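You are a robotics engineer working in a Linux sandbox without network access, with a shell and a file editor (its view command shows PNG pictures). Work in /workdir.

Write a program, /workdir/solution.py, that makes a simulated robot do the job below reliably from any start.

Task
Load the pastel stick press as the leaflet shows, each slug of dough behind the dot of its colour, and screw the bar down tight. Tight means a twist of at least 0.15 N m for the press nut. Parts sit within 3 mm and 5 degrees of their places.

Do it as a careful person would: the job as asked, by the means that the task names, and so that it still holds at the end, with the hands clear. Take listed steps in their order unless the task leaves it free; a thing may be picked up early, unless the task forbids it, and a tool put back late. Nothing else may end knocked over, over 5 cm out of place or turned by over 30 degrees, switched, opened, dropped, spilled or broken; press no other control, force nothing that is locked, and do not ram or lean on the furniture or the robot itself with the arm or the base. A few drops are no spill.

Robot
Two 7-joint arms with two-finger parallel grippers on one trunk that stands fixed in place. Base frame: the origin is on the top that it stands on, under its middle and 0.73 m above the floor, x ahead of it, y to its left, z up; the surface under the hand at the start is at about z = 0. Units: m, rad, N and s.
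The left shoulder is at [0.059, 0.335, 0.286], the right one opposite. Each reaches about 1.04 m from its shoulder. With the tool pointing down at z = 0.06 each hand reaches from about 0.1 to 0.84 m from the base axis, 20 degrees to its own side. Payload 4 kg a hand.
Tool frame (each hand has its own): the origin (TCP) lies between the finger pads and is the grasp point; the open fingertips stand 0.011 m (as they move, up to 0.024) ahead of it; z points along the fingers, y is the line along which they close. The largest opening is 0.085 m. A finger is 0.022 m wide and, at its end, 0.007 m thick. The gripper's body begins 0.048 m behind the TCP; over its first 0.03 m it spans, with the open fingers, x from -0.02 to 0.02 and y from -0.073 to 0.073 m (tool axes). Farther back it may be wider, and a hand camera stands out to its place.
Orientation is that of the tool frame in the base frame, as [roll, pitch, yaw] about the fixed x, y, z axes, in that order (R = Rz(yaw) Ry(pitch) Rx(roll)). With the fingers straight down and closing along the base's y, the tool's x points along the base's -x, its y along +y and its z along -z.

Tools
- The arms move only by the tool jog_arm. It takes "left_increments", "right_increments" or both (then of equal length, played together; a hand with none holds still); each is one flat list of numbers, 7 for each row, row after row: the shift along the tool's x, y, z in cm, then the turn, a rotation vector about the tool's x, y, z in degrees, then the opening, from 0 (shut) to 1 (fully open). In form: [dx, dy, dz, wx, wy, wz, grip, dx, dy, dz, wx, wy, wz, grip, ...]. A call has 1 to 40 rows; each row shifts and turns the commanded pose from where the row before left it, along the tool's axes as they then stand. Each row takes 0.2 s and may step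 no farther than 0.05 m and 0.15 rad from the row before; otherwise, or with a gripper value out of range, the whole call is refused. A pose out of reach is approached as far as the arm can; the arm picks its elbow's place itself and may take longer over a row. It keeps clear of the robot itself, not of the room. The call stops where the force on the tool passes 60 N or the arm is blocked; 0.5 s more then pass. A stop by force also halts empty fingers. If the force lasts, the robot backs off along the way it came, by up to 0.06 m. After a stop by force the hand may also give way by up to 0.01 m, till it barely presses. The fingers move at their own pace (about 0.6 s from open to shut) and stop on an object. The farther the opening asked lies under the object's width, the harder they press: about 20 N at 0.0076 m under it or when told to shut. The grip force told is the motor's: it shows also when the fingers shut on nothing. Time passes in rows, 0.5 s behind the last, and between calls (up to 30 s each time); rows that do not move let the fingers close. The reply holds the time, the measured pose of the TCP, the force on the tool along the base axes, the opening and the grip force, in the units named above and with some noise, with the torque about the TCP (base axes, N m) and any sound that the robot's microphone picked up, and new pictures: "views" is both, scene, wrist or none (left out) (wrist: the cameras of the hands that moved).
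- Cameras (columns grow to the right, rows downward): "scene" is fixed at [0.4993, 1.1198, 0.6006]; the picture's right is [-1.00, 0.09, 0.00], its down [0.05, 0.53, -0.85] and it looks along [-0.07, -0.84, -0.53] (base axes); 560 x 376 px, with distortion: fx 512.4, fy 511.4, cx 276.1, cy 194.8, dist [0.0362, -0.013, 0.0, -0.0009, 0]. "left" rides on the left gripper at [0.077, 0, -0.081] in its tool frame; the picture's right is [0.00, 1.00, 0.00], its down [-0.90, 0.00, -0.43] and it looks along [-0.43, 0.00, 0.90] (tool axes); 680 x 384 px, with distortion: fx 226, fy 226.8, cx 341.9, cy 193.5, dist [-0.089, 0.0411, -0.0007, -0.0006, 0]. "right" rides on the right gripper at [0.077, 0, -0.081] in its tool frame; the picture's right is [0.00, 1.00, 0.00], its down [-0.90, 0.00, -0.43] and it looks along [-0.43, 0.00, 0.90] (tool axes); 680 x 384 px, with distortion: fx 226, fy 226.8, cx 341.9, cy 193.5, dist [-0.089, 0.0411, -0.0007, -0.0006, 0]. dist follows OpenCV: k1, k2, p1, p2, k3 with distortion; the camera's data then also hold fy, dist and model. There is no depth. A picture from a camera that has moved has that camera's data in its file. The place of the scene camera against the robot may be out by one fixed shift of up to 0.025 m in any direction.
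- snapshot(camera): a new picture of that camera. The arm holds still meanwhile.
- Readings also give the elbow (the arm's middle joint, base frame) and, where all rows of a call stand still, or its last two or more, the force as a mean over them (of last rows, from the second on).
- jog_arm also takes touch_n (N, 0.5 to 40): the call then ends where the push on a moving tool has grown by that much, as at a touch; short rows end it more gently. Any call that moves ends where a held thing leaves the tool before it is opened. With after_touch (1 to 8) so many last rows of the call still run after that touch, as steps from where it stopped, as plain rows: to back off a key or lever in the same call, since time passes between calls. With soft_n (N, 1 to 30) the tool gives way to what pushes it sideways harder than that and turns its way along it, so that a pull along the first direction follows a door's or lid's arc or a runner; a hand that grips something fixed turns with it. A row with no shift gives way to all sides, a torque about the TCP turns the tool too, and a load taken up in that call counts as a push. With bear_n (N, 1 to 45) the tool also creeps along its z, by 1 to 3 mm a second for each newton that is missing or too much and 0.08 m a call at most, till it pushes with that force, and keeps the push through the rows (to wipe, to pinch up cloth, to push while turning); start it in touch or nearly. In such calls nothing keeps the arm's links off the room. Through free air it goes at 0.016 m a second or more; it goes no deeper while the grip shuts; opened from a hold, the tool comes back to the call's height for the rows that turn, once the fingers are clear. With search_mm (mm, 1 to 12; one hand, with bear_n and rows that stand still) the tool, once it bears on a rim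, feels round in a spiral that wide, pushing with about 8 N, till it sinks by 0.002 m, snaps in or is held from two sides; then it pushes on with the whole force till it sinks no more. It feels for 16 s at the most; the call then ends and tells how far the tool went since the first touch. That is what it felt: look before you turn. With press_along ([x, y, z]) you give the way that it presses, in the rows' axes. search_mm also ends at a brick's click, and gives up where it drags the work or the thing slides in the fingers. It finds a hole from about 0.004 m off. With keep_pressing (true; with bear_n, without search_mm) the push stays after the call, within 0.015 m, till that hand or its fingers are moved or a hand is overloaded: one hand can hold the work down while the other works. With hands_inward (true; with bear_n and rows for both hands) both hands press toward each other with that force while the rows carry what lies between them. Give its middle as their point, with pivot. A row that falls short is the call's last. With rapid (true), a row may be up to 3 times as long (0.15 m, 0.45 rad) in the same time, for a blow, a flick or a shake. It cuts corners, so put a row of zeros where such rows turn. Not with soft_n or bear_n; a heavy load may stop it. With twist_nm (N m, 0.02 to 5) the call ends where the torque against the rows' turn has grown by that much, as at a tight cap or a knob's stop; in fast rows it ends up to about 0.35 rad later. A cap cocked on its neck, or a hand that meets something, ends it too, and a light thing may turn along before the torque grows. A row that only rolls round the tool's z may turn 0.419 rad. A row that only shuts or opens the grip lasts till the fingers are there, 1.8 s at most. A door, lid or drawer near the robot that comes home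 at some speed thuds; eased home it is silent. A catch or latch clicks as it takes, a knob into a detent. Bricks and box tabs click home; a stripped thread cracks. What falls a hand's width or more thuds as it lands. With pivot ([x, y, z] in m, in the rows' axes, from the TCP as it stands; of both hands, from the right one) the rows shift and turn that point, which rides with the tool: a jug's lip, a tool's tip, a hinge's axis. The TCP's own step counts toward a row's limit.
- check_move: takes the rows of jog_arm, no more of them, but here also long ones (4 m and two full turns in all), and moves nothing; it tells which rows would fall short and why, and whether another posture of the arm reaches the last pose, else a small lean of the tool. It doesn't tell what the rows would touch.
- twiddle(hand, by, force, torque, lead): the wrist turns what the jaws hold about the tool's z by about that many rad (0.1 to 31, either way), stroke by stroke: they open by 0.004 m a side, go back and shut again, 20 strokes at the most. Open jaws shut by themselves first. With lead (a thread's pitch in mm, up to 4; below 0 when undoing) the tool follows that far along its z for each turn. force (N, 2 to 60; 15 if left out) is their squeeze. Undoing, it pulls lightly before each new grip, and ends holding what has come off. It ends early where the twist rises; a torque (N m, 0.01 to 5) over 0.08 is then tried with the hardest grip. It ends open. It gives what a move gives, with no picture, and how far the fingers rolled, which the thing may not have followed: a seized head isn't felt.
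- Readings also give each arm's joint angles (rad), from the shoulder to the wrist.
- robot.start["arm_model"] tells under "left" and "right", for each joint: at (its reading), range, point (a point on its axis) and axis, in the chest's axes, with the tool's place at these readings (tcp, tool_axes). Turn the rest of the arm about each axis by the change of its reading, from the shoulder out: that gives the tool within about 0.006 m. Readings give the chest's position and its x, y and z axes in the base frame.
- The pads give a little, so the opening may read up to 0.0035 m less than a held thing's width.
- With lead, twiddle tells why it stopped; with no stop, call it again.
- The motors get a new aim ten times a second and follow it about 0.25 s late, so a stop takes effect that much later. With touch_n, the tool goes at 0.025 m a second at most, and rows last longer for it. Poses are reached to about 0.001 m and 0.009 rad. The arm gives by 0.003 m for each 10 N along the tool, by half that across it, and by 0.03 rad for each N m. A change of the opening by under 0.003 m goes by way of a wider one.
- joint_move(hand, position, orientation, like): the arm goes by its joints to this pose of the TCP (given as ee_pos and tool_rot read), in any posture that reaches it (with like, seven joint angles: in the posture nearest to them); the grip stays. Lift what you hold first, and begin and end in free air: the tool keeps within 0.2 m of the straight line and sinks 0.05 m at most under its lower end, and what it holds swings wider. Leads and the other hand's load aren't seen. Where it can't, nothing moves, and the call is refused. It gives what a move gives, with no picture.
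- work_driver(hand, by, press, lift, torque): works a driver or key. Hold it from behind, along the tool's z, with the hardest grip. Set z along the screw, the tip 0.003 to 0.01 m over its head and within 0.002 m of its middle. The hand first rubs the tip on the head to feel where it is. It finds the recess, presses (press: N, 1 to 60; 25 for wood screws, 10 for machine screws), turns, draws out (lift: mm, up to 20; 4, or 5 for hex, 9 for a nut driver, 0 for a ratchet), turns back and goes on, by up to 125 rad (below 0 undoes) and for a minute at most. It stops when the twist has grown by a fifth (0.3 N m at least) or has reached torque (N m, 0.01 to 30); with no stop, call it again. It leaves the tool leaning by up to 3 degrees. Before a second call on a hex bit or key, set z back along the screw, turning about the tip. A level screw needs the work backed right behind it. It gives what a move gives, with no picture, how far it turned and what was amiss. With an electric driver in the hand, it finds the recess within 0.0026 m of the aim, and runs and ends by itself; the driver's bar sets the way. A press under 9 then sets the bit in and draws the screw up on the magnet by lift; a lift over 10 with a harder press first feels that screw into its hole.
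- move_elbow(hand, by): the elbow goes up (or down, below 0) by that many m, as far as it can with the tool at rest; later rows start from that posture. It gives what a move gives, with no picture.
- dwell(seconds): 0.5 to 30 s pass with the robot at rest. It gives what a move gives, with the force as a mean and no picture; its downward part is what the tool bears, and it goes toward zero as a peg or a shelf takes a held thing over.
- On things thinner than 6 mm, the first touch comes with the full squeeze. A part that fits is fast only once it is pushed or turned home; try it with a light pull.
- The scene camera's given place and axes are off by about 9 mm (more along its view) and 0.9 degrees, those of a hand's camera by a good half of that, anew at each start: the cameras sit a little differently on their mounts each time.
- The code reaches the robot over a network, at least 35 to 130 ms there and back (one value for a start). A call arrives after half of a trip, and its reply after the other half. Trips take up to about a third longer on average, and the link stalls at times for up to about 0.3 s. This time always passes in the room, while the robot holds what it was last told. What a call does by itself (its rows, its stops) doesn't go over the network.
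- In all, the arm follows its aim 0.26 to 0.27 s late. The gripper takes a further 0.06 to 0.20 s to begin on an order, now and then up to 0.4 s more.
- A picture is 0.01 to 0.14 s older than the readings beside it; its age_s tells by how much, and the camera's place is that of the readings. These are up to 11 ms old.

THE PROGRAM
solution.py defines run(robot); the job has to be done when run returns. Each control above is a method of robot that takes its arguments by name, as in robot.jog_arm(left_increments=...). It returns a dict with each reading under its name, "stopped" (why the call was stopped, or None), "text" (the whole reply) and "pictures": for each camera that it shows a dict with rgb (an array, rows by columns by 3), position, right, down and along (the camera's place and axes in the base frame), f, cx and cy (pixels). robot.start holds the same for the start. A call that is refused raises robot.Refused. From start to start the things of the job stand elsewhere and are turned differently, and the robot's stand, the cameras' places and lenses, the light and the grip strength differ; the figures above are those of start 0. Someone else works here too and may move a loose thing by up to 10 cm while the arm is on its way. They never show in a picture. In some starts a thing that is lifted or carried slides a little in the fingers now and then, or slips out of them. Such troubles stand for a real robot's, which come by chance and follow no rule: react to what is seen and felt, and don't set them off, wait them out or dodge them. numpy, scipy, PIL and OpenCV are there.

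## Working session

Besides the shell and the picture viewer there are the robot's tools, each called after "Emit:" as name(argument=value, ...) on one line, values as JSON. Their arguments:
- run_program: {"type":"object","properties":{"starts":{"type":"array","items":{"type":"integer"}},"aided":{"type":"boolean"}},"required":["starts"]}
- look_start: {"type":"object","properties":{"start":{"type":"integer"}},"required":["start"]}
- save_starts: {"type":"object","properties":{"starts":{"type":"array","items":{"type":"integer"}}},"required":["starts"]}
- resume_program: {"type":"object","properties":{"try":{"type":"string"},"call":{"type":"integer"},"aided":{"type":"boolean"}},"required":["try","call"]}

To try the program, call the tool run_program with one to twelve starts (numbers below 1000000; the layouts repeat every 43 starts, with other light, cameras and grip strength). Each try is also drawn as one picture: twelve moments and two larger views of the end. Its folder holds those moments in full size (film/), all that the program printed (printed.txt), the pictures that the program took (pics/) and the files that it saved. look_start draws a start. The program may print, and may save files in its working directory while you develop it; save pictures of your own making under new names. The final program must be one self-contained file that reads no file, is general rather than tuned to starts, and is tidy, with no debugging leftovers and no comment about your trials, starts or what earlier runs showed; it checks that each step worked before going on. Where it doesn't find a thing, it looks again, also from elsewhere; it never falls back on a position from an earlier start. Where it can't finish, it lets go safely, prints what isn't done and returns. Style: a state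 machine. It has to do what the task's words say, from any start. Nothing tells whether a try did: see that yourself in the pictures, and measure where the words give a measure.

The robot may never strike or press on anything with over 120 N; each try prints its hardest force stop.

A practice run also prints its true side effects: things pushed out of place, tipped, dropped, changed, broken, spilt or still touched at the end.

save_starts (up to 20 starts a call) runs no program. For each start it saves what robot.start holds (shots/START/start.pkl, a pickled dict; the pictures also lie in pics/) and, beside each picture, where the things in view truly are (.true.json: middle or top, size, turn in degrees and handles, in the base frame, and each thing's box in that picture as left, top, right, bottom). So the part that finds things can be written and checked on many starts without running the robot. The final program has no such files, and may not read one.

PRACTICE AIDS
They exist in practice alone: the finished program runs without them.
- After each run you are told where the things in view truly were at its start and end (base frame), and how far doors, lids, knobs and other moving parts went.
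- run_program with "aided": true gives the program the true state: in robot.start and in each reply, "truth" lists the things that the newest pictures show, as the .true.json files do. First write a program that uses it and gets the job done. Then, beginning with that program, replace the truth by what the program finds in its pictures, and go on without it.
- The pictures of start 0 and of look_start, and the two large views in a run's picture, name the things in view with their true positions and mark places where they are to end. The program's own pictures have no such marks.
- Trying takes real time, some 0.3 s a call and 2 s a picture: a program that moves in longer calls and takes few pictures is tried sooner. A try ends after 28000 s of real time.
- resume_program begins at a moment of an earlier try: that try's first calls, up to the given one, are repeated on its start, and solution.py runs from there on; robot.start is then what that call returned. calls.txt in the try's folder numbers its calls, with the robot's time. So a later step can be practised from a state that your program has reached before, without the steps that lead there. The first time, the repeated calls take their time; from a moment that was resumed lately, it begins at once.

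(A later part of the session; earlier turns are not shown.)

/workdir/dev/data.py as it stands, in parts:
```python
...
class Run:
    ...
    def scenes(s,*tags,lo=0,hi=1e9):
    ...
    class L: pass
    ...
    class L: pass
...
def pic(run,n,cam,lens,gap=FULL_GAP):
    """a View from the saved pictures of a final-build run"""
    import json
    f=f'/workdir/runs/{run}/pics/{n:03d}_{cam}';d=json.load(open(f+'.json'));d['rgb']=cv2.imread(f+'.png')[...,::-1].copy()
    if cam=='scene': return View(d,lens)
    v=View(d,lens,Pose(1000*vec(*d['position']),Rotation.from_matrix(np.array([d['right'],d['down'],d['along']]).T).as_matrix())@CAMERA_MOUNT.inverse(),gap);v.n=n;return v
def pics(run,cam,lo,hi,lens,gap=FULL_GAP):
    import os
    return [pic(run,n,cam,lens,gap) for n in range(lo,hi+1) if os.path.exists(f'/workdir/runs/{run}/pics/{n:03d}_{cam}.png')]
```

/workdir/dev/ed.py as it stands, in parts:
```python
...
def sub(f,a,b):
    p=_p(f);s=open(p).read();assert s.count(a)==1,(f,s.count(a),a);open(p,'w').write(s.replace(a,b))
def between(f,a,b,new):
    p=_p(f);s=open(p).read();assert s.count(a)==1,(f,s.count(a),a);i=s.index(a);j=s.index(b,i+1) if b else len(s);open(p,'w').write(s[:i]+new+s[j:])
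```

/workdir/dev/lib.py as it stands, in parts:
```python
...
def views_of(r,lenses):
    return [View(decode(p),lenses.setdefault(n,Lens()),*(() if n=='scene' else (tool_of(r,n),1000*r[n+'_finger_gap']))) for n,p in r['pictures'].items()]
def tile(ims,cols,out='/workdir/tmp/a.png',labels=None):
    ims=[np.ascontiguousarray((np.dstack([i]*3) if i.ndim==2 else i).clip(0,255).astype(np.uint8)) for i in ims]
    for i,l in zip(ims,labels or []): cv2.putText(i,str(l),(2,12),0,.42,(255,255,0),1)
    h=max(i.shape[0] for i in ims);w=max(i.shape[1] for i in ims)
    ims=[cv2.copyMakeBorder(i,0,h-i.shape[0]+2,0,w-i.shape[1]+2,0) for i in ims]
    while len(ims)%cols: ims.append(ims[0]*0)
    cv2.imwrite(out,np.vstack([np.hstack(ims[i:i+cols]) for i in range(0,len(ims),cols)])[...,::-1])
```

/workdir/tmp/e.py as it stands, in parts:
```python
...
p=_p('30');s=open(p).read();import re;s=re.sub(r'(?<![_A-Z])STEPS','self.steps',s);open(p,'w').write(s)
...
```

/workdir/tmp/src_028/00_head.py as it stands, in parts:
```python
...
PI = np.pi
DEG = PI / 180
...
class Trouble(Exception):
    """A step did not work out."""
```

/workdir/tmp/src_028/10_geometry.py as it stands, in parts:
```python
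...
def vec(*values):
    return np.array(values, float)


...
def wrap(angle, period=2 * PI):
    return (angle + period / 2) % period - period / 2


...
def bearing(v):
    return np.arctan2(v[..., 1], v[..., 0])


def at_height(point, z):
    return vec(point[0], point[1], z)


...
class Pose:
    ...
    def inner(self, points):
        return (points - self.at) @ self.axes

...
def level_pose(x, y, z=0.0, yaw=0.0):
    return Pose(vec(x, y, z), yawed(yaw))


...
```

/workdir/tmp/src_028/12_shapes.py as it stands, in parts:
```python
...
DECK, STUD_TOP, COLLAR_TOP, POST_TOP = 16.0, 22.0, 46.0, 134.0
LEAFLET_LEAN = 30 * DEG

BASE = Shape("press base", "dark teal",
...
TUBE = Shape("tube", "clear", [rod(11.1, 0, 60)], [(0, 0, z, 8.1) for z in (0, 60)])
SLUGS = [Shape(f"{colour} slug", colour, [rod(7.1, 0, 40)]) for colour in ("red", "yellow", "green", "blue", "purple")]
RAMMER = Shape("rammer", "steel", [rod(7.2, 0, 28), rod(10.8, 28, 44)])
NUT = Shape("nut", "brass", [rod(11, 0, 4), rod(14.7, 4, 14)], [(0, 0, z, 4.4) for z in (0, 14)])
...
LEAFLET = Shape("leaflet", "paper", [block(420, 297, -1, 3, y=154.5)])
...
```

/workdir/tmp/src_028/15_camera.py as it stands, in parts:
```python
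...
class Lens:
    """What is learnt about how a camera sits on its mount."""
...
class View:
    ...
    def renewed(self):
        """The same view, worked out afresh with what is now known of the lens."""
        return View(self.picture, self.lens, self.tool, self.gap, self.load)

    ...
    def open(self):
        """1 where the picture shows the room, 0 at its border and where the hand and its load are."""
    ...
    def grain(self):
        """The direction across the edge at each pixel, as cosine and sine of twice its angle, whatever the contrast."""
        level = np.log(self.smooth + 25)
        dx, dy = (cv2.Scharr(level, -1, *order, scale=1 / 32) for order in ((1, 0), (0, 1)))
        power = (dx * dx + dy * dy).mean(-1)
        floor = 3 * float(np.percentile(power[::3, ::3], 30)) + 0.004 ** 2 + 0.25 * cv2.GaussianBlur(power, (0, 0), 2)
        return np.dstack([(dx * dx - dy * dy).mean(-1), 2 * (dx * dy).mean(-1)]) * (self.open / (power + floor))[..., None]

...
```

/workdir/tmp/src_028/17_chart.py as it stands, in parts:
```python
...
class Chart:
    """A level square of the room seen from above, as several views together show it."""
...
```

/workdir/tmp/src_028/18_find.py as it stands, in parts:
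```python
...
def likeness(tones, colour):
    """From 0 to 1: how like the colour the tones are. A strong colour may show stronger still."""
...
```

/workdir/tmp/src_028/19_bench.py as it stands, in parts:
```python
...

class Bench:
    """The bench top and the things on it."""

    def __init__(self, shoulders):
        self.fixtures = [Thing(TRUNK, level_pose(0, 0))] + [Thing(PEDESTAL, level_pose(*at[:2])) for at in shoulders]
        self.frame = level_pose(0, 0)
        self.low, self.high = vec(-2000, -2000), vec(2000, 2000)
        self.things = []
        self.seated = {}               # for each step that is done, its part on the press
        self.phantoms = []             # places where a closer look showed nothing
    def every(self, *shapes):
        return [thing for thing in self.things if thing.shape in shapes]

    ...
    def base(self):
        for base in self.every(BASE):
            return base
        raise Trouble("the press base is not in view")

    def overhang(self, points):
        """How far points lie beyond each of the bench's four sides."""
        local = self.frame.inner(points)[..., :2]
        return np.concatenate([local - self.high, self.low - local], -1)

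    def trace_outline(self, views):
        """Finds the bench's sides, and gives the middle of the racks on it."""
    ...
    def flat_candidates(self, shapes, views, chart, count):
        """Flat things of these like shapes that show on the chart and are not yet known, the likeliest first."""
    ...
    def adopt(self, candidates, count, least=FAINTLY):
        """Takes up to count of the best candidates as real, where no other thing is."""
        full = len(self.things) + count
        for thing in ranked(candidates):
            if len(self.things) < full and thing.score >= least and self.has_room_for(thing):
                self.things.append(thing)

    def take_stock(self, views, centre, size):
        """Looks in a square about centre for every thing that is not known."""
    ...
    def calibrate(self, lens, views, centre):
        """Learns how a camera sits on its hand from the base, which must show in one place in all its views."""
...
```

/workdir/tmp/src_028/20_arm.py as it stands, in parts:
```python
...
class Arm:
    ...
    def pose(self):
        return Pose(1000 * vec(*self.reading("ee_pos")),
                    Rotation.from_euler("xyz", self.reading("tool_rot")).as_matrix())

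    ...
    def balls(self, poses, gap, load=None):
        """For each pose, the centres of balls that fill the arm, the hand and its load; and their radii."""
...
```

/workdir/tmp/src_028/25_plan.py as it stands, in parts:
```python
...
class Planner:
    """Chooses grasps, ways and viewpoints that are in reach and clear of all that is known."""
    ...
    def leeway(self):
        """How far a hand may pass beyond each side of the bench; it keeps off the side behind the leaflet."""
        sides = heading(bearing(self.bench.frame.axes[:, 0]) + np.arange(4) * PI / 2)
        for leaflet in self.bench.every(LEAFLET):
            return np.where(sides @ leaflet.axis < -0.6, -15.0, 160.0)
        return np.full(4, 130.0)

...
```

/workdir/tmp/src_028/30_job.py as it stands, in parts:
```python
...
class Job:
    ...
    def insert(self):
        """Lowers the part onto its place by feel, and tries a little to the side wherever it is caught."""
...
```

View /workdir/tmp/a.png

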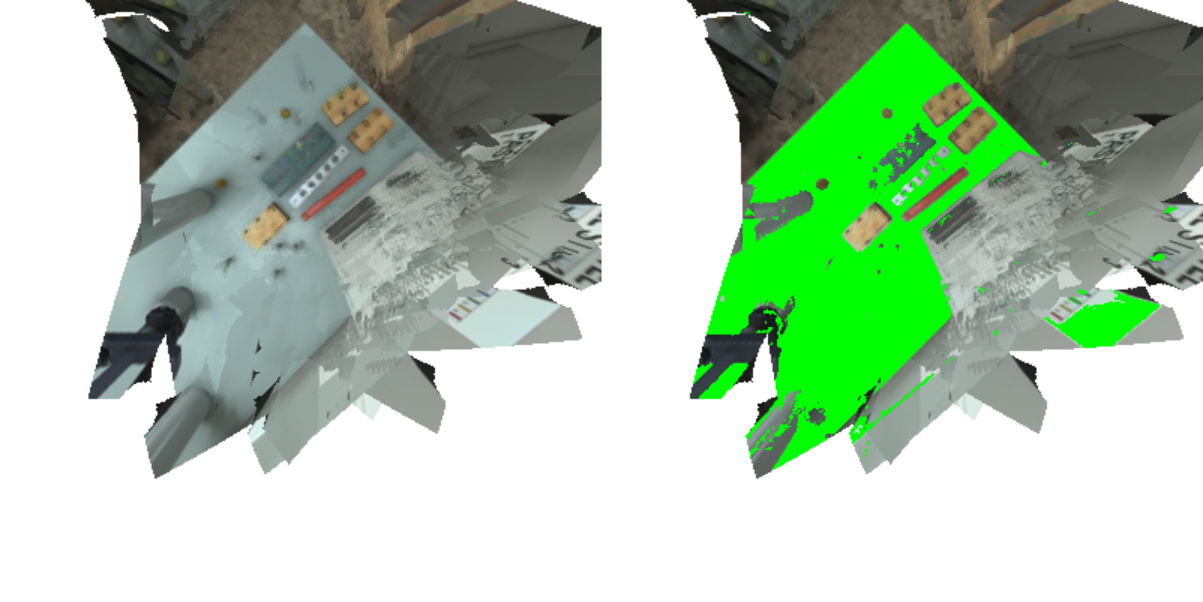

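```bash
cd /workdir; cat tmp/l.py; cat dev/par.sh; cat dev/src/18*; ls runs | tr '\n' ' '
```

```text
import sys;sys.path.insert(0,'dev')
from data import *
cv2.setNumThreads(1)
names=sorted(os.path.basename(d) for d in glob.glob('runs/'+os.environ.get('G','02[1-9]*')))
seen=set();names=[n for n in names[::-1] if not (n[4:] in seen or seen.add(n[4:]))]
for n in names[int(sys.argv[1])::2]:
    try: R=Run(n);o=next(R.scenes('stock'))
    except Exception as e: continue
    b=o.bench;c=b.trace_outline(o.views);t0=time.time();b.take_stock(o.views,c,1200)
    T=[(t['name'].split()[-1],1000*vec(*t['centre'])) for t in R.R[0][2]['truth'] if t['name'].split()[-1] in('tube','slug','rammer')]
    P=b.every(TUBE,RAMMER,*SLUGS)
    miss=[(k,c.round().tolist()) for k,c in T if all(norm(p.middle-c)>6 for p in P)]
    false=[(p.shape.name,p.middle.round().tolist(),round(float(p.score),2)) for p in P if all(norm(p.middle-c)>6 for k,c in T)]
    sc=lambda *s:(len(b.every(*s)),int(100*min([t.score for t in b.every(*s)],default=0)))
    print(n,*[f'{k}{sc(*s)[0]}:{sc(*s)[1]}' for k,s in dict(L=[LEAFLET],K=RACKS,B=[BAR],P=[PLATE],N=[NUT],R=[RAMMER],T=[TUBE],S=SLUGS).items()],'miss',miss or '','false',false or '',[(p.shape.name,p.axis.round(1)) for p in P if not p.upright] or '',round(time.time()-t0),flush=True)
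export OMP_NUM_THREADS=1 OPENBLAS_NUM_THREADS=1; python3 $1 0 > /tmp/0 2>&1 & python3 $1 1 >/tmp/1 2>&1; wait; cat /tmp/0 /tmp/1
HUES = {"red": (0.95, -0.07, 0.3), "yellow": (0.09, -1.15, 0.25), "green": (-0.64, -0.72, 0.25),
        "blue": (-0.45, 0.64, 0.25), "purple": (0.43, 0.74, 0.25), "brass": (0.14, -0.77, 0.17),
        "wood": (0.17, -0.4, 0.12), "steel": (-0.02, -0.03, 0.08), "paper": (-0.02, -0.05, 0.07),
        "dark teal": (-0.3, 0.0, 0.1), "bench": (-0.17, -0.02, 0.06)}        # redness, blueness, tolerance

# A small network that tells the faint edge of clear plastic from other edges. Each row is one unit:
# its weights for the traits that edge_traits gives, its bias, and its weight in the answer.
VEIL_NET = np.float32([
    [   0,   15,   16,    0,  -43,  -19,    0,    7,   13,    4,   -8,   -5,  -10,   49,   23,  -24,  -32],
    [  -3,   17,   -2,   42,   -3,   17,  -34,    1,    5,   18,   11,   -8,    4,    7,   -4,   -5,   20],
    [  -1,   12,   -1,   -4,   13,   -6,   -4,  -32,    8,   16,    1,   -4,    7,   29,   49,   12,   17],
    [  -4,   13,   36,   -5,   -2,   70,    3,   18,   29,    2,    9,    4,   -6,  -10,  -16,   -9,   30],
    [  -3,  -31,   -3,   15,  -28,   -5,   -7,    5,   -1,  -10,  -16,   -6,  -18,  -38,    5,   35,   22],
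    [  -5,  -26,    3,  -23,   16,  -30,   21,   -1,   -4,  -25,  -17,    9,    0,  -12,    5,   47,  -26],
    [   1,  -41,  -41,   15,   -6,   19,   -9,   -3,  -10,   11,  -16,  -33,   16,    5,    5,   -6,  -30],
    [  -1,    4,    6,   -4,  -10,    6,    4,   -3,  -13,    1,    7,  -17,   -9,  -37,   85,   18,   31],
    [   1,   18,   11,    9,   12,    9,    6,  -19,  -29,   29,  -19,  -11,  -30,   -1,   12,  -34,  -23],
    [   5,   -9,   -3,   33,  -16,   16,   -2,   -6,    1,  -22,   -9,   -3,   21,  -45,   30,    4,   28],
    [  -1,   16,   -1,    6,   72,   -4,   -3,   -4,    5,   -1,  -39,    0,    7,  -11,   -3,   15,   33],
    [   3,    7,  -57,   -2,   -8,   11,   -1,    9,    1,   -2,    5,   -9,    0,  -18,   92,   -1,   41],
    [  -9,   -7,    7,   10,   40,  -21,  -40,   -6,    0,   -4,    3,   -5,   -5,    7,    7,   24,  -18],
    [  -2,    2,   -6,   -4,   27,  -73,    1,    0,    0,    0,   15,  -30,   10,   -2,   21,    5,   27],
    [  -2,    3,   23,   -2,   -4,   79,   -2,    4,   20,    6,    3,  -36,   -5,   -3,  -28,   26,  -32],
    [   3,   16,   -6,   -9,   -5,    7,    2,   -2,   -6,    8,   11,  -14,   60,    0,    9,   48,  -27],
    [   0,  -14,   -3,   -3,  -21,   10,    2,   -8,   -4,    1,    8,   -1,   -8,  -64,   85,   -5,  -49],
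    [   3,   12,   12,   -4,   14,   38,    3,    8,    3,  -29,  -28,  -18,  -12,  -26,   42,   33,  -34],
    [  -2,   23,  -13,    2,   69,  -26,   -1,   -9,   12,    7,   -4,  -24,   11,  -25,   -3,  -21,  -41],
    [   7,    0,  -61,    0,   -6,   -7,   -3,   -1,    2,   -3,   -5,   -1,   -5,    1,   84,  -22,  -49],
    [   2,   -1,  -17,    6,  -17,   13,   -8,    5,   18,    0,    9,  -36,   32,   33,   -8,  -15,   29],
    [  -3,   16,   -2,   32,   10,   45,  -11,   22,   10,    2,    3,   13,   -5,  -10,   -8,   26,  -22],
    [   2,  -18,   -4,  -12,  -53,    3,    7,   -4,    0,   -9,  -37,    1,  -15,   -4,   48,   -1,   37],
    [   0,    0,    0,    0,    0,    0,    0,    0,    0,    0,    0,    0,    0,    0,    0,   20,   40]]) / 20


def likeness(tones, colour):
    """From 0 to 1: how like the colour the tones are. A strong colour may show stronger still."""
    redness, blueness, tolerance = HUES[colour]
    hues = tones[..., 1:]
    if (strength := float(np.hypot(redness, blueness))) > 0.6:
        hues = hues * (strength / np.maximum(norm(hues), strength))[..., None]
    return np.exp(-((hues[..., 0] - redness) ** 2 + (hues[..., 1] - blueness) ** 2) / (2 * tolerance ** 2))


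def edge_traits(view, pixels, outward):
    """How the tones step across an edge at each pixel, how unevenly they do so along it, and the tones inside."""
    across, along = np.float32([-4, -1, 1, 4])[:, None, None, None], np.float32([-4.5, -1.5, 1.5, 4.5])[:, None, None]
    tones = sample(view.tones, pixels + along * outward[:, ::-1] * np.float32([1, -1]) + across * outward)
    steps = np.diff(tones, axis=0)
    means = steps.mean(1)
    unevenness = np.abs(steps[1] - means[1]).mean(0)
    return np.hstack([*np.arcsinh(means * np.float32([100, 50, 50])) / 2, np.arcsinh(200 * unevenness) / 2,
                      (tones[0].mean(0) - BENCH_TONE) * np.float32([2, 6, 6])])


def veil_match(view, points, directions, outward):
    """For each point, from 0 to 1: how much it looks like the edge of a clear thing; and whether it shows."""
    pixels = view.pixels(points)
    shown = sample(view.open, pixels) > 0.99
    points, pixels, match = points[shown], pixels[shown], np.zeros(shown.shape)
    if len(points):
        normals = unit(view.pixels(points + directions[shown]) - pixels)[:, ::-1] * np.float32([1, -1])
        normals *= np.sign((normals * (view.pixels(points + outward[shown]) - pixels)).sum(-1, keepdims=True))
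        units = np.maximum(edge_traits(view, pixels, normals) @ VEIL_NET[:, :-2].T + VEIL_NET[:, -2], 0)
        match[shown] = 0.5 + 0.5 * np.tanh(units @ VEIL_NET[:, -1] / 3)
    return match, shown


def facing(middles, axes, view):
    """Of rods at these places: the directions to their side and to their near face, as the view has them."""
    side = unit(np.cross(axes, np.float32(view.eye.at) - middles))
    return side, np.cross(side, axes)


def tube_outline(middles, axes, view, brief):
    """Points on the two sides and, unless brief, the two ends of each tube, their directions and their ways out."""
    middles, axes = np.float32(middles[:, None]), np.float32(axes[:, None])
    side, near = facing(middles, axes, view)
    spread = np.float32([0] if brief else [-0.75, -0.25, 0.25, 0.75])[:, None]
    radius, half = float(TUBE.width / 2), float(TUBE.height / 2)
    pieces = [(middles + way * radius * side + spread * half * axes, axes, way * side) for way in (-1, 1)]
    for way in () if brief else (-1, 1):
        end = middles + way * half * axes
        out = near * np.sign(way * (axes * (end - np.float32(view.eye.at))).sum(-1, keepdims=True))
        pieces.append((end + radius * (np.sin(spread) * side + np.cos(spread) * out),
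                       np.cos(spread) * side - np.sin(spread) * out, way * axes))
    return np.stack([np.broadcast_arrays(*piece) for piece in pieces], 1)


def round_evidence(shape, middles, axes, view, brief):
    """For a round part at each of many places: how well each of its traits matches the view, and how much shows."""
    if shape.clear:
        match, shown = veil_match(view, *tube_outline(middles, axes, view, brief))
        return match.sum(-1) / np.maximum(shown.sum(-1), 1), shown.mean(-1)
    if brief:
        pixels = view.pixels(np.float32([middles, middles + np.abs(axes[:, 2:]) * UP * shape.height / 2]))
        return likeness(sample(view.tones, pixels), shape.colour).max(0)[None], sample(view.open, pixels[:1])
    middles, axes = np.float32(middles[:, None]), np.float32(axes[:, None])
    side, near = facing(middles, axes, view)
    near *= np.sign((axes * (view.eye.at - middles)).sum(-1, keepdims=True))
    heights = vec(0.15, 0.33, 0.5, 0.72, 0.88) * shape.height
    radii = np.float32(shape.radius(heights))[:, None]
    spine = middles + np.float32(heights - shape.height / 2)[:, None] * axes
    half = np.float32(shape.height / 2) * axes

    def tones(points):
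        return sample(view.tones, view.pixels(points))

    (left, shown_left), (right, shown_right) = (view.edge_match(spine + way * radii * side, axes) for way in (-1, 1))
    outline = (0.3 * np.minimum(left, right) + 0.12 * (left + right)).mean(1)
    cos, sin = (np.float32(f(vec(50, 75, 105, 130) * DEG))[:, None] for f in (np.cos, np.sin))
    for end, radius, out in ((middles - half, radii[0], near), (middles + half, radii[-1], -near)):
        outline += 0.23 * view.edge_match(end + radius * (cos * side + sin * out), cos * out - sin * side)[0].mean(1)
    colour = sum(likeness(tones(spine + way * radii * side), shape.colour) for way in (-0.55, 0.55)).mean(1) / 2
    if shape.colour == "steel":
        beside = np.minimum(*(tones(spine + way * (radii + 5) * side) for way in (-1, 1)))
        gleam = tones(np.concatenate([spine, middles + half], 1))[..., 0].max(1) - beside[..., 0].mean(1)
        colour *= np.clip(0.5 + 3 * gleam, 0.2, 1.2)
    return np.array([outline, colour]), (shown_left * shown_right).mean(1)


def resemblance(shape, middles, axes, views, screens=(), brief=False):
    """From 0 to about 0.8: how well the views agree on a round part at each of these places."""
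    traits, total = 0.0, 0.3
    for view in views:
        evidence, shown = round_evidence(shape, middles, axes, view, brief)
        weight = shown * view.nearness(middles)
        for screen in screens:
            weight *= ~screen.hides(middles, view.eye.at)
        traits, total = traits + weight * evidence, total + weight
    score = np.prod(np.maximum(traits, 0) / total, 0) ** (1 / len(traits))
    return score ** 1.4 if shape.clear else score


def peaks(places, scores, count, apart):
    """The indices of the best scores whose places lie apart."""
    scores, chosen = scores.copy(), []
    while len(chosen) < count and scores.max(initial=0) > 0:
        chosen.append(scores.argmax())
        scores[norm(places - places[chosen[-1]]) < apart] = 0
    return chosen


def climb(shape, middles, axes, views, screens, loose):
    """Round parts at the best-looking places near these; only loose ones may rise and tilt."""
    dice, each = np.random.default_rng(0), np.arange(len(middles))
    for size in (4, 3, 3, 2, 1, 0.5) if loose else (2, 0.7):
        steps = dice.normal(0, size, (160 if loose else 40, 6)) * (1, 1, loose, loose, loose, loose)
        steps[0] = 0
        middles, axes = middles[:, None] + steps[:, :3], unit(axes[:, None] + steps[:, 3:] / 20)
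        scores = resemblance(shape, middles.reshape(-1, 3), axes.reshape(-1, 3), views, screens).reshape(len(each), -1)
        middles, axes = middles[each, scores.argmax(1)], axes[each, scores.argmax(1)]
    return [Thing(shape, Pose(middle - axis * shape.height / 2, turn(turn_between(UP, axis + 1e-6))), score)
            for middle, axis, score in zip(middles, axes, scores.max(1))]


def lines_through(cloud, weights, length, count):
    """Middles and directions of the lines of this length that pass through the most weight, all along them."""
    starts, ends = cloud[np.random.default_rng(0).choice(len(cloud), (2, 1500), p=(weights + 1e-9) / (weights + 1e-9).sum())]
    lines, totals = [], []
    for start, along in zip(starts, unit(ends - starts + 1e-3)):
        marks = (cloud - start) @ along
        near = (norm(cloud - start - marks[:, None] * along) < 13) & (np.abs(marks) < length)
        stretches = np.bincount((16 + 16 * marks[near] / length).astype(int), weights[near], 32)
        sums = np.convolve(np.sqrt(stretches), np.ones(16), "valid")
        lines.append((start + along * length * (sums.argmax() - 8) / 16, along))
        totals.append(sums.max())
    return [lines[i] for i in peaks(np.array([middle for middle, _ in lines]), np.array(totals), count, 60)]


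def patch(length, width, y=0.0):
    return np.array([(a, y + b, 0) for a in np.linspace(-length / 2, length / 2, 2 + int(length / 4))
                     for b in np.linspace(-width / 2, width / 2, 2 + int(width / 4))])


def flat_pattern(shape):
    """What a flat thing shows on a chart: its edges, and where it has and has not its colours."""
    if shape is LEAFLET:
        return (line_edge(vec(-210, 0, 0), vec(210, 0, 0)),
                [(["paper"], patch(420, 40, 30), 1.0), (["paper"], patch(420, 20, -20), -1.0),
                 (["paper"], np.vstack([patch(30, 20, 10) + (x, 0, 0) for x in (-240, 240)]), -0.4)])
    edges = shape.creases[np.abs(shape.creases[:, 2] - shape.solids[0, 6]) < 1]
    face = patch(shape.length - 8, shape.width - 8)
    if shape is BASE:
        dots = np.vstack([patch(6, 6, DOT_Y) + (x, 0, 0) for x in SLOTS])
        return edges, [([shape.colour], face, 0.4), ([slug.colour for slug in SLUGS], dots, 0.8),
                       ([slug.colour for slug in SLUGS], dots + (PITCH / 2, 0, 0), -0.8)]
    return edges, [([shape.colour], face, 1.0)]


def flat_guesses(shape, chart, count):
    """The places on the chart that look most like the shape."""
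    edges, paint = flat_pattern(shape)
    hues = [sum(likeness(chart.tones, colour) for colour in colours) for colours, _, _ in paint]
    best, best_yaw = np.zeros((2, *chart.points.shape[:2]))
    for yaw in np.arange(0, 180 if shape in (PLATE, BAR) else 360, 1000 / shape.length) * DEG:
        spin, angles = yawed(yaw).T, 2 * (bearing(edges[:, 3:]) + yaw)
        outline = -sum(chart.gather(chart.grain[..., i], edges[:, :3] @ spin, f(angles)) for i, f in enumerate((np.cos, np.sin)))
        colour = sum(chart.gather(hue, points @ spin, weight) for hue, (_, points, weight) in zip(hues, paint))
        scores = np.sqrt(np.maximum(outline, 0) * np.maximum(colour, 0))
        best, best_yaw = np.maximum(best, scores), np.where(scores > best, yaw, best_yaw)
    places = chart.points.reshape(-1, 3)
    lean = Pose(vec(0, 0, 0), turn(vec(PI / 2 - LEAFLET_LEAN if shape is LEAFLET else 0, 0, 0)))
    return [Thing(shape, level_pose(*places[i, :2], 0, best_yaw.flat[i]) @ lean, best.flat[i])
            for i in peaks(places, best.ravel(), count, min(shape.width * 0.8, 64) if shape is not LEAFLET else 12)]


def outline_match(thing, views, others=()):
    """From 0 to about 0.7: how well the views show edges where the thing's should be."""
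    if thing.shape.clear:
        return resemblance(thing.shape, thing.middle[None], thing.axis[None], views)[0]
    match, total = 0.0, 10.0
    for view in views:
        edges = visible_edges(thing, view, others)
        weight = view.nearness(thing.middle)
        match += weight * view.edge_match(thing.pose.outer(edges[:, :3]), edges[:, 3:] @ thing.pose.axes.T)[0].sum()
        total += weight * len(edges)
    return match / total


004_start0 005_start0 006_start0 007_start0 008_start0 009_start0 010_start0 011_start0 012_start1 012_start2 013_start1 013_start11 013_start13 013_start16 013_start18 013_start2 013_start20 013_start25 013_start3 013_start36 013_start39 013_start7 014_start11 014_start3 015_start0 016_start0 017_start24 017_start25 017_start43 017_start44 017_start48 017_start50 017_start58 017_start61 017_start63 017_start75 017_start78 017_start82 018_start0 018_start3 019_start3 020_start0 020_start10 020_start3 020_start7 021_start0 021_start10 021_start18 021_start24 021_start25 021_start3 021_start5 021_start7 022_start1 022_start24 022_start36 022_start4 022_start5 022_start6 022_start7 022_start8 023_start12 023_start14 023_start17 023_start19 023_start21 023_start22 023_start23 023_start26 023_start27 023_start28 023_start9 024_start1 024_start24 024_start25 024_start29 024_start30 024_start31 024_start36 024_start5 025_start0 026_start24 026_start29 026_start33 026_start34 026_start36 026_start37 026_start38 026_start40 027_start12 027_start14 027_start17 027_start19 027_start21 027_start22 027_start23 027_start9 028_start86 028_start88 028_start89 028_start90 028_start92 028_start93 028_start94 028_start96 
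```

```bash
cd /workdir; cat >> dev/data.py <<'E'
def first_survey(n):
    """calibrated views of the first survey of any run since 021, the start views, and a bench with the base"""
    if os.path.exists(f'/workdir/runs/{n}/snap.pkl'):
        R=Run(n);o=next(R.scenes('stock'));return o.views,views_of(R.R[0][2],{}),o.bench
    cam=max(('left','right'),key=lambda c:len(glob.glob(f'/workdir/runs/{n}/pics/*_{c}.png')));L=Lens()
    first=[pic(n,0,c,Lens()) for c in('scene','left','right')];b=Bench([vec(59,335,286),vec(59,-335,286)]);c=b.trace_outline(first)
    V=pics(n,cam,1,45,L)[:12];b.calibrate(L,V,c);return [v.renewed() for v in V],first,b
E
cat > tmp/q.py <<'E'
import sys;sys.path.insert(0,'dev');from data import *
cv2.setNumThreads(1)
names=sorted(os.path.basename(d) for d in glob.glob('runs/02[1-9]*'))
seen=set();names=[n for n in names[::-1] if not (n[4:] in seen or seen.add(n[4:]))]
for n in names[int(sys.argv[1])::2]:
    try: V,first,b=first_survey(n)
    except Exception as e: print(n,'--',repr(e)[:50]);continue
    c=b.trace_outline(V)
    ch=Chart(V,vec(400,0,0),2000,5)
    labels,_=ndimage.label(ndimage.binary_opening(likeness(ch.tones,"bench")>0.5,iterations=2));sz=np.sort(np.bincount(labels.ravel())[1:])[::-1][:3]
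    chart = Chart(V, at_height(c, 12), 1200, 3);chart.shown &= b.overhang(chart.points).max(-1) < -15
    b.adopt(b.flat_candidates([LEAFLET],V,chart,3),1,.33);L=b.every(LEAFLET)
    s=''
    if L:
        k=Planner(b,[]).leeway().argmin();s=(b.overhang(L[0].pose.at)[k].round(),b.overhang(L[0].balls[:,:3])[:,k].max().round(),round(wrap(bearing(L[0].pose.axes[:,0])-bearing(b.frame.axes[:,0]),PI/2)/DEG,1),'root',b.overhang(vec(0,0,0))[k].round())
    print(n,sz,round(bearing(b.frame.axes[:,0])/DEG,1),np.sort(b.high-b.low).round(),*s,flush=True)
E
time sh dev/par.sh tmp/q.py
```

```text
028_start96 [26049    23    18] -43.5 [ 814. 1463.] -227.0 -62.0 -4.8 root -438.0
028_start93 [28846    65    47] -44.3 [ 803. 1416.] -223.0 -72.0 0.8 root -490.0
028_start90 [24715  1341   328] 43.3 [1264. 1336.] -717.0 -556.0 -3.7 root -876.0
028_start88 [18281    41    35] -44.6 [ 808. 1018.] -255.0 -105.0 0.4 root -441.0
027_start9 [28905    61    59] -44.6 [ 797. 1514.] -228.0 -66.0 3.9 root -535.0
027_start22 [29250    18] 43.3 [ 831. 1474.] -263.0 -95.0 -5.7 root -542.0
027_start19 [27084   660   162] -43.6 [ 813. 1482.] -253.0 -89.0 -4.6 root -508.0
027_start14 [24713    23    13] -43.9 [ 800. 1382.] -245.0 -71.0 7.5 root -494.0
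026_start40 [25317    44    39] 44.9 [ 798. 1305.] -258.0 -109.0 0.4 root -535.0
026_start37 [25493    42    35] 44.8 [ 796. 1425.] -228.0 -79.0 0.3 root -531.0
026_start34 [28412    37    26] -44.9 [ 799. 1410.] -229.0 -68.0 3.6 root -537.0
026_start29 [26346    65    31] -44.1 [ 805. 1394.] -243.0 -81.0 3.9 root -497.0
025_start0 -- StopIteration()
024_start31 [26553    46    36] -44.6 [ 800. 1416.] -228.0 -66.0 3.8 root -437.0
024_start25 [26322   114    64] 44.3 [ 810. 1382.] -273.0 -123.0 0.6 root -538.0
023_start28 [26455   192    68] 44.6 [ 802. 1365.] -242.0 -84.0 2.5 root -434.0
023_start26 [22500    81    29] -43.5 [ 821. 1202.] -238.0 -72.0 5.2 root -456.0
022_start7 [26780    71    42] -42.6 [ 802. 1417.] -213.0 -62.0 -0.8 root -502.0
022_start4 [27547    82    44] 44.1 [ 829. 1513.] -285.0 -122.0 -4.4 root -453.0
021_start18 [30680    26    13] 44.2 [ 814. 1540.] -287.0 -131.0 2.1 root -489.0
028_start94 [25365   163    89] 43.6 [ 828. 1483.] -312.0 -143.0 -6.2 root -495.0
028_start92 [24848    92    38] -43.2 [ 826. 1473.] -281.0 -126.0 -1.8 root -462.0
028_start89 [24124    91    18] -42.8 [ 834. 1235.] -257.0 -95.0 3.9 root -469.0
028_start86 [23317   242    55] 44.1 [ 810. 1226.] -292.0 -136.0 2.2 root -534.0
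027_start23 [28244    53    37] 44.0 [ 817. 1516.] -279.0 -114.0 -4.7 root -490.0
027_start21 [27748   134    58] 44.3 [ 811. 1551.] -279.0 -122.0 -2.5 root -489.0
027_start17 [21269  1653   267] -44.9 [ 803. 1351.] -252.0 -92.0 -3.4 root -439.0
027_start12 [25502    41    30] 44.7 [ 802. 1330.] -256.0 -101.0 1.9 root -536.0
026_start38 [22576  1752    18] -42.5 [ 842. 1360.] -249.0 -92.0 2.5 root -473.0
026_start36 [24892   792    53] 44.1 [ 811. 1454.] -273.0 -102.0 -6.6 root -431.0
026_start33 [24486   235    13] -42.7 [ 846. 1308.] -262.0 -102.0 3.5 root -468.0
026_start24 [25488   341   187] 43.4 [ 826. 1362.] -270.0 -119.0 -0.7 root -538.0
024_start5 [23907    21] 43.9 [ 813. 1335.] -252.0 -97.0 -2.0 root -429.0
024_start30 [24802   687    24] -44.9 [ 801. 1485.] -232.0 -83.0 0.3 root -433.0
024_start1 [28428   248   106] 43.9 [ 816. 1440.] -242.0 -83.0 -3.0 root -539.0
023_start27 [24801    53    40] -43.7 [ 808. 1389.] -260.0 -87.0 7.5 root -554.0
022_start8 [22641   159   123] 43.4 [ 829. 1333.] -313.0 -144.0 -6.1 root -492.0
022_start6 [24934  1643    41] -43.5 [ 830. 1458.] -279.0 -125.0 -1.6 root -457.0
021_start3 [24609    33    26] -43.0 [ 827. 1333.] -255.0 -92.0 4.2 root -465.0
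021_start10 [23191    83    49] -43.8 [ 818. 1354.] -234.0 -70.0 -4.6 root -442.0
real	3m30.337s
user	6m37.342s
sys	0m4.544s
```

```bash
cd /workdir; cat dev/ed.py; python3 - <<'E'
exec(open('dev/ed.py').read())
between('19','        labels, _ = ndimage.label(ndimage.binary_opening(likeness(chart.tones, "bench")','        wood = ndimage','''        labels, count = ndimage.label(ndimage.binary_opening(likeness(chart.tones, "bench") > 0.5, iterations=2))
        if not count:
            raise Trouble("the bench is not in view")
        top = ndimage.binary_fill_holes(labels == 1 + np.bincount(labels.ravel())[1:].argmax())
        rim = ndimage.binary_dilation(top) & ~ndimage.binary_erosion(top)
        yaw = np.angle(np.sum((chart.grain[rim] @ (1, 1j)) ** 2)) / 4
        self.frame = min((level_pose(0, 0, 0, yaw + off) for off in np.linspace(-4, 4, 33) * DEG),
                         key=lambda frame: np.ptp(frame.inner(chart.points[rim])[:, :2], axis=0).min())
        local = self.frame.inner(chart.points[top])[:, :2]
        self.low, self.high = local.min(0), local.max(0)
''')
E
sed -n '/def trace_outline/,/def spots/p' dev/src/19*
cat > tmp/q.py <<'E'
import sys;sys.path.insert(0,'dev');from data import *
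cv2.setNumThreads(1)
names=sorted(os.path.basename(d) for d in glob.glob('runs/02[1-9]*'))
seen=set();names=[n for n in names[::-1] if not (n[4:] in seen or seen.add(n[4:]))]
for n in names[int(sys.argv[1])::2]:
    try: V,first,b=first_survey(n)
    except Exception as e: print(n,'--',repr(e)[:50]);continue
    ch=Chart(first,vec(400,0,0),2000,5)
    labels,_=ndimage.label(ndimage.binary_opening(likeness(ch.tones,"bench")>0.5,iterations=2));sz=np.sort(np.bincount(labels.ravel())[1:])[::-1][:2]
    c=b.trace_outline(first);s0=(sz,round(bearing(b.frame.axes[:,0])/DEG),np.sort(b.high-b.low).round(),b.base.pose.inner(c)[:2].round())
    b.trace_outline(V);b.take_stock(V,c,1200);L=b.every(LEAFLET)
    s=''
    if L:
        k=Planner(b,[]).leeway().argmin();s=(b.overhang(L[0].pose.at)[k].round(),)
    sc=lambda *s:(len(b.every(*s)),int(100*min([t.score for t in b.every(*s)],default=0)))
    print(n[9:],*s0,'|',round(bearing(b.frame.axes[:,0])/DEG,1),np.sort(b.high-b.low).round(),*s,*[f'{k}{sc(*s)[0]}:{sc(*s)[1]}' for k,s in dict(N=[NUT],R=[RAMMER],T=[TUBE],S=SLUGS).items()],*[f'{p.shape.name}:{p.score:.2f}' for p in b.every(NUT,RAMMER,TUBE,*SLUGS) if not p.upright],flush=True)
E
time sh dev/par.sh tmp/q.py
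```

```text
import glob
def _p(f): return glob.glob('/workdir/dev/src/'+f+'*')[0] if f[0].isdigit() else f
def sub(f,a,b):
    p=_p(f);s=open(p).read();assert s.count(a)==1,(f,s.count(a),a);open(p,'w').write(s.replace(a,b))
def between(f,a,b,new):
    p=_p(f);s=open(p).read();assert s.count(a)==1,(f,s.count(a),a);i=s.index(a);j=s.index(b,i+1) if b else len(s);open(p,'w').write(s[:i]+new+s[j:])
    def trace_outline(self, views):
        """Finds the bench's sides, and gives the middle of the racks on it."""
        chart = Chart(views, vec(400, 0, 0), 2000, 5)
        labels, count = ndimage.label(ndimage.binary_opening(likeness(chart.tones, "bench") > 0.5, iterations=2))
        if not count:
            raise Trouble("the bench is not in view")
        top = ndimage.binary_fill_holes(labels == 1 + np.bincount(labels.ravel())[1:].argmax())
        rim = ndimage.binary_dilation(top) & ~ndimage.binary_erosion(top)
        yaw = np.angle(np.sum((chart.grain[rim] @ (1, 1j)) ** 2)) / 4
        self.frame = min((level_pose(0, 0, 0, yaw + off) for off in np.linspace(-4, 4, 33) * DEG),
                         key=lambda frame: np.ptp(frame.inner(chart.points[rim])[:, :2], axis=0).min())
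        local = self.frame.inner(chart.points[top])[:, :2]
        self.low, self.high = local.min(0), local.max(0)
        wood = ndimage.binary_opening(likeness(chart.tones, "wood") > 0.5, iterations=2)
        wood &= self.overhang(chart.points).max(-1) < -20
        return chart.points[wood if wood.any() else top].mean(0)

    def spots(self, centre, size, step):
Still running in the background as job /tmp/bash_jobs.1000/d971d98adafd (pid 21673).
```

```bash
tail -n +19 /tmp/bash_jobs.1000/d971d98adafd/stdout
```

```text
        self.low, self.high = local.min(0), local.max(0)
        wood = ndimage.binary_opening(likeness(chart.tones, "wood") > 0.5, iterations=2)
        wood &= self.overhang(chart.points).max(-1) < -20
        return chart.points[wood if wood.any() else top].mean(0)

    def spots(self, centre, size, step):
96 [31235  2022] -45 [ 835. 1817.] [-25.  82.] | -45.5 [ 800. 1454.] -241.0 N2:60 R5:60 T5:58 S5:65
93 [29189  4122] -44 [ 825. 1804.] [-31.  67.] | -43.8 [ 802. 1423.] -218.0 N2:68 R5:61 T5:70 S5:56
90 [38428  1073] 45 [ 824. 1923.] [-86.  72.] | 45.0 [ 796. 1340.] -255.0 N2:66 R5:45 T5:56 S5:63 rammer:0.45
88 [38261   639] -44 [ 805. 1796.] [231. 150.] | -45.6 [ 797. 1026.] -249.0 N2:51 R5:52 T5:60 S5:65 nut:0.52
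9 [25403  7487] -35 [ 720. 1995.] [-67.  72.] | -44.8 [ 796. 1512.] -230.0 N2:63 R5:61 T5:40 S5:58
22 [33493   627] -45 [ 856. 1829.] [ -85. -128.] | 45.3 [ 799. 1461.] -232.0 N2:52 R5:55 T5:62 S5:59 nut:0.52
19 [31404   770] -44 [ 787. 1755.] [-57.  47.] | -44.9 [ 797. 1451.] -245.0 N2:59 R5:59 T5:72 S5:61
14 [25012   288] -43 [ 817. 1410.] [-77.  85.] | -44.9 [ 796. 1376.] -250.0 N2:58 R5:55 T5:67 S5:63 nut:0.59
40 [31498   376] -45 [ 810. 1782.] [-110.   96.] | 45.1 [ 797. 1306.] -258.0 N2:56 R5:57 T5:58 S5:65
37 [26988  4008] -42 [ 816. 1863.] [-161.   49.] | 45.0 [ 792. 1425.] -225.0 N2:58 R5:61 T5:55 S5:63
34 [29641  1653] -45 [ 806. 1747.] [-156.  -36.] | -44.6 [ 798. 1409.] -226.0 N2:66 R5:60 T5:68 S5:63
29 [40111   186] -45 [ 803. 1796.] [-65.  82.] | -44.6 [ 800. 1388.] -242.0 N2:68 R5:60 T5:72 S5:60
025_start0 -- StopIteration()
31 [13856  9474] -44 [ 413. 1641.] [170. 150.] | -45.1 [ 796. 1416.] -227.0 N2:73 R5:53 T5:72 S5:62
25 [36069  1368] -46 [ 867. 1816.] [-119.   61.] | 45.0 [ 799. 1375.] -262.0 N2:59 R5:55 T5:52 S5:61 rammer:0.66
28 [24891   183] -45 [ 829. 1456.] [-45.  83.] | 45.1 [ 797. 1366.] -235.0 N2:70 R5:63 T5:67 S5:61
26 [35296  1722] -43 [ 830. 1856.] [228.  53.] | -45.0 [ 796. 1203.] -230.0 N2:64 R5:55 T5:73 S5:57
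7 [27211  2481] -45 [ 806. 1788.] [-57.  74.] | -44.9 [ 796. 1404.] -224.0 N2:67 R5:57 T5:72 S5:62
4 [26919   188] -45 [ 838. 1524.] [-79.  70.] | 46.6 [ 804. 1530.] -245.0 N2:68 R5:54 T5:58 S5:60
18 [23938   233] -45 [ 810. 1339.] [-15.  81.] | 45.2 [ 796. 1533.] -271.0 N2:69 R5:58 T5:53 S5:59
94 [21597  3425] -44 [ 841. 1614.] [-51.  78.] | 45.1 [ 799. 1479.] -291.0 N2:70 R5:52 T5:43 S5:58
92 [25806   231] -45 [ 803. 1436.] [-76.  74.] | -46.7 [ 795. 1476.] -261.0 N2:59 R5:59 T5:65 S5:65 nut:0.59
89 [28666   163] -44 [ 825. 1590.] [-55.  84.] | -45.0 [ 799. 1231.] -248.0 N2:56 R5:58 T5:70 S5:62 nut:0.57
86 [12666  8633] -45 [ 393. 1591.] [-174.   -6.] | 45.1 [ 797. 1224.] -284.0 N2:64 R5:51 T5:54 S5:65
23 [31104   686] -44 [ 799. 1847.] [-231.  -93.] | 45.0 [ 796. 1514.] -263.0 N2:56 R5:60 T5:53 S5:57
21 [24443  1639] -45 [ 787. 1699.] [-60.  76.] | 45.1 [ 796. 1549.] -269.0 N2:67 R5:60 T5:42 S5:57
17 [19605    18] 45 [ 799. 1235.] [-241.  -87.] | 41.0 [ 794. 1403.] -228.0 N2:68 R5:53 T5:60 S5:67
12 [21687  2041] -46 [ 823. 1442.] [-88.  60.] | 44.9 [ 799. 1329.] -255.0 N2:57 R5:59 T5:44 S5:62
38 [28601  2543] -28 [ 784. 1844.] [-92.  77.] | -45.2 [ 796. 1345.] -231.0 N2:66 R5:59 T5:50 S5:56
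36 [28208  1989] -44 [ 823. 1660.] [-225.   57.] | 44.7 [ 796. 1451.] -261.0 N2:58 R5:55 T5:70 S5:59
33 [23272  2625] -44 [ 809. 1567.] [-39.  69.] | -45.0 [ 803. 1308.] -256.0 N2:61 R5:57 T5:54 S5:64 nut:0.61
24 [24741  2285] -44 [ 801. 1632.] [-138.  250.] | 45.2 [ 796. 1367.] -245.0 N2:58 R5:60 T5:42 S5:61
5 [35396   155] -41 [ 862. 1803.] [204. -18.] | 44.9 [ 800. 1327.] -243.0 N2:64 R5:60 T5:59 S5:60
30 [34526   225] -43 [ 852. 1836.] [-61.  55.] | -45.8 [ 793. 1494.] -228.0 N2:57 R5:52 T5:55 S5:60 nut:0.57
1 [20648  7300] -35 [ 774. 1768.] [175.  94.] | 45.1 [ 795. 1437.] -226.0 N2:60 R5:38 T5:70 S5:57 rammer:0.45 rammer:0.39
27 [33734   594] -44 [ 846. 1771.] [-105.   74.] | -44.7 [ 798. 1384.] -255.0 N2:61 R5:56 T5:69 S5:63
8 [35076   138] -39 [ 873. 1910.] [-155.   70.] | 44.9 [ 797. 1320.] -291.0 N2:59 R5:49 T5:42 S5:65
6 [33360  2598] -44 [ 808. 1794.] [-135.   67.] | -45.8 [ 796. 1455.] -266.0 N2:47 R5:48 T5:61 S5:57
3 [34587   450] -44 [ 774. 1738.] [-80. 104.] | -45.3 [ 802. 1333.] -250.0 N2:59 R5:59 T5:67 S5:65
10 [20484   105] -43 [ 801. 1143.] [-82.  77.] | -45.3 [ 802. 1354.] -243.0 N2:52 R5:55 T5:63 S5:60 nut:0.53
```

```bash
cd /workdir; python3 - <<'E'
exec(open('dev/ed.py').read())
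between('19','        top = ndimage.binary_fill_holes(labels == 1','        local = self.frame','''        sizes = np.bincount(labels.ravel())[1:]
        top = ndimage.binary_fill_holes(np.isin(labels, 1 + np.flatnonzero(sizes > sizes.max() / 4)))
        rim = ndimage.binary_dilation(top) & ~ndimage.binary_erosion(top)
        yaw = np.angle(np.sum((chart.grain[rim] @ (1, 1j)) ** 2)) / 4
        self.frame = max((level_pose(0, 0, 0, yaw + off) for off in np.linspace(-5, 5, 41) * DEG),
                         key=lambda frame: sum(map(bunching, frame.inner(chart.points[rim]).T[:2])))
''')
sub('19','''class Bench:
''','''def bunching(lengths):
    """Grows as more of the lengths are alike."""
    counts = np.bincount((lengths - lengths.min()).astype(int))
    return np.sum(np.convolve(counts, np.hanning(15)) ** 2)


class Bench:
''')
sub('25','''        for leaflet in self.bench.every(LEAFLET):
            return np.where(sides @ leaflet.axis < -0.6, -15.0, 160.0)''','''        excess = np.maximum(np.tile(self.bench.high - self.bench.low, 2) - BENCH_DEPTH, 0)
        for leaflet in self.bench.every(LEAFLET):
            return np.where(sides @ leaflet.axis < -0.6, -12 - excess, 160.0)''')
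sub('12','LEAFLET_LEAN = 30 * DEG','LEAFLET_LEAN = 30 * DEG\nBENCH_DEPTH = 800.0')
E
cat > tmp/q.py <<'E'
import sys;sys.path.insert(0,'dev');from data import *
cv2.setNumThreads(1)
names=sorted(os.path.basename(d) for d in glob.glob('runs/02[1-9]*'))
seen=set();names=[n for n in names[::-1] if not (n[4:] in seen or seen.add(n[4:]))]
for n in names[int(sys.argv[1])::2]:
    try: V,first,b=first_survey(n)
    except Exception as e: continue
    c=b.trace_outline(first);s0=(round(bearing(b.frame.axes[:,0])/DEG),int(min(b.high-b.low)))
    b.trace_outline(V)
    print(n[9:],*s0,'|',round(bearing(b.frame.axes[:,0])/DEG,1),int(min(b.high-b.low)),end=';  ',flush=True)
E
time sh dev/par.sh tmp/q.py
```

```text
96 -45 829 | -45.0 802;  93 -45 827 | -45.1 802;  90 45 824 | 45.0 795;  88 -44 807 | -45.1 801;  9 -45 832 | -45.1 796;  22 -45 856 | 45.3 798;  19 -44 786 | -45.1 798;  14 -45 831 | -44.9 795;  40 -45 809 | 45.1 797;  37 -33 858 | 45.0 792;  34 -45 805 | -44.9 798;  29 -45 803 | -44.8 801;  31 -45 852 | -45.1 796;  25 -46 866 | 45.0 799;  28 -45 830 | 44.8 797;  26 -44 808 | -45.0 796;  7 -45 806 | -44.9 795;  4 -46 841 | 45.1 812;  18 -45 809 | 45.0 796;  94 -45 829 | 45.1 798;  92 -45 803 | -45.2 795;  89 -45 808 | -45.3 801;  86 -45 839 | 45.1 796;  23 -45 803 | 45.0 795;  21 -45 786 | 45.1 796;  17 45 799 | 45.0 795;  12 -46 823 | 44.9 799;  38 -31 788 | -45.2 796;  36 -44 824 | 44.9 797;  33 -44 814 | -45.2 803;  24 -45 808 | 44.9 796;  5 -42 839 | 45.2 800;  30 -44 826 | -45.3 794;  1 -45 827 | 45.1 795;  27 -45 834 | -44.9 798;  8 -43 892 | 44.9 797;  6 -45 791 | -45.3 801;  3 -44 776 | -45.0 802;  10 -44 793 | -45.3 801;  
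real	0m58.947s
user	1m49.159s
sys	0m2.897s
```

```bash
cd /workdir; cat > tmp/q.py <<'E'
import sys;sys.path.insert(0,'dev');from data import *
ims=[cv2.imread(f'runs/028_start{s}/film/00_0s.png')[...,::-1] for s in (86,88,90,92,93,96)]
tile(ims,2,labels=[86,88,90,92,93,96])
E
python3 tmp/q.py
```

```text
(no output)
```

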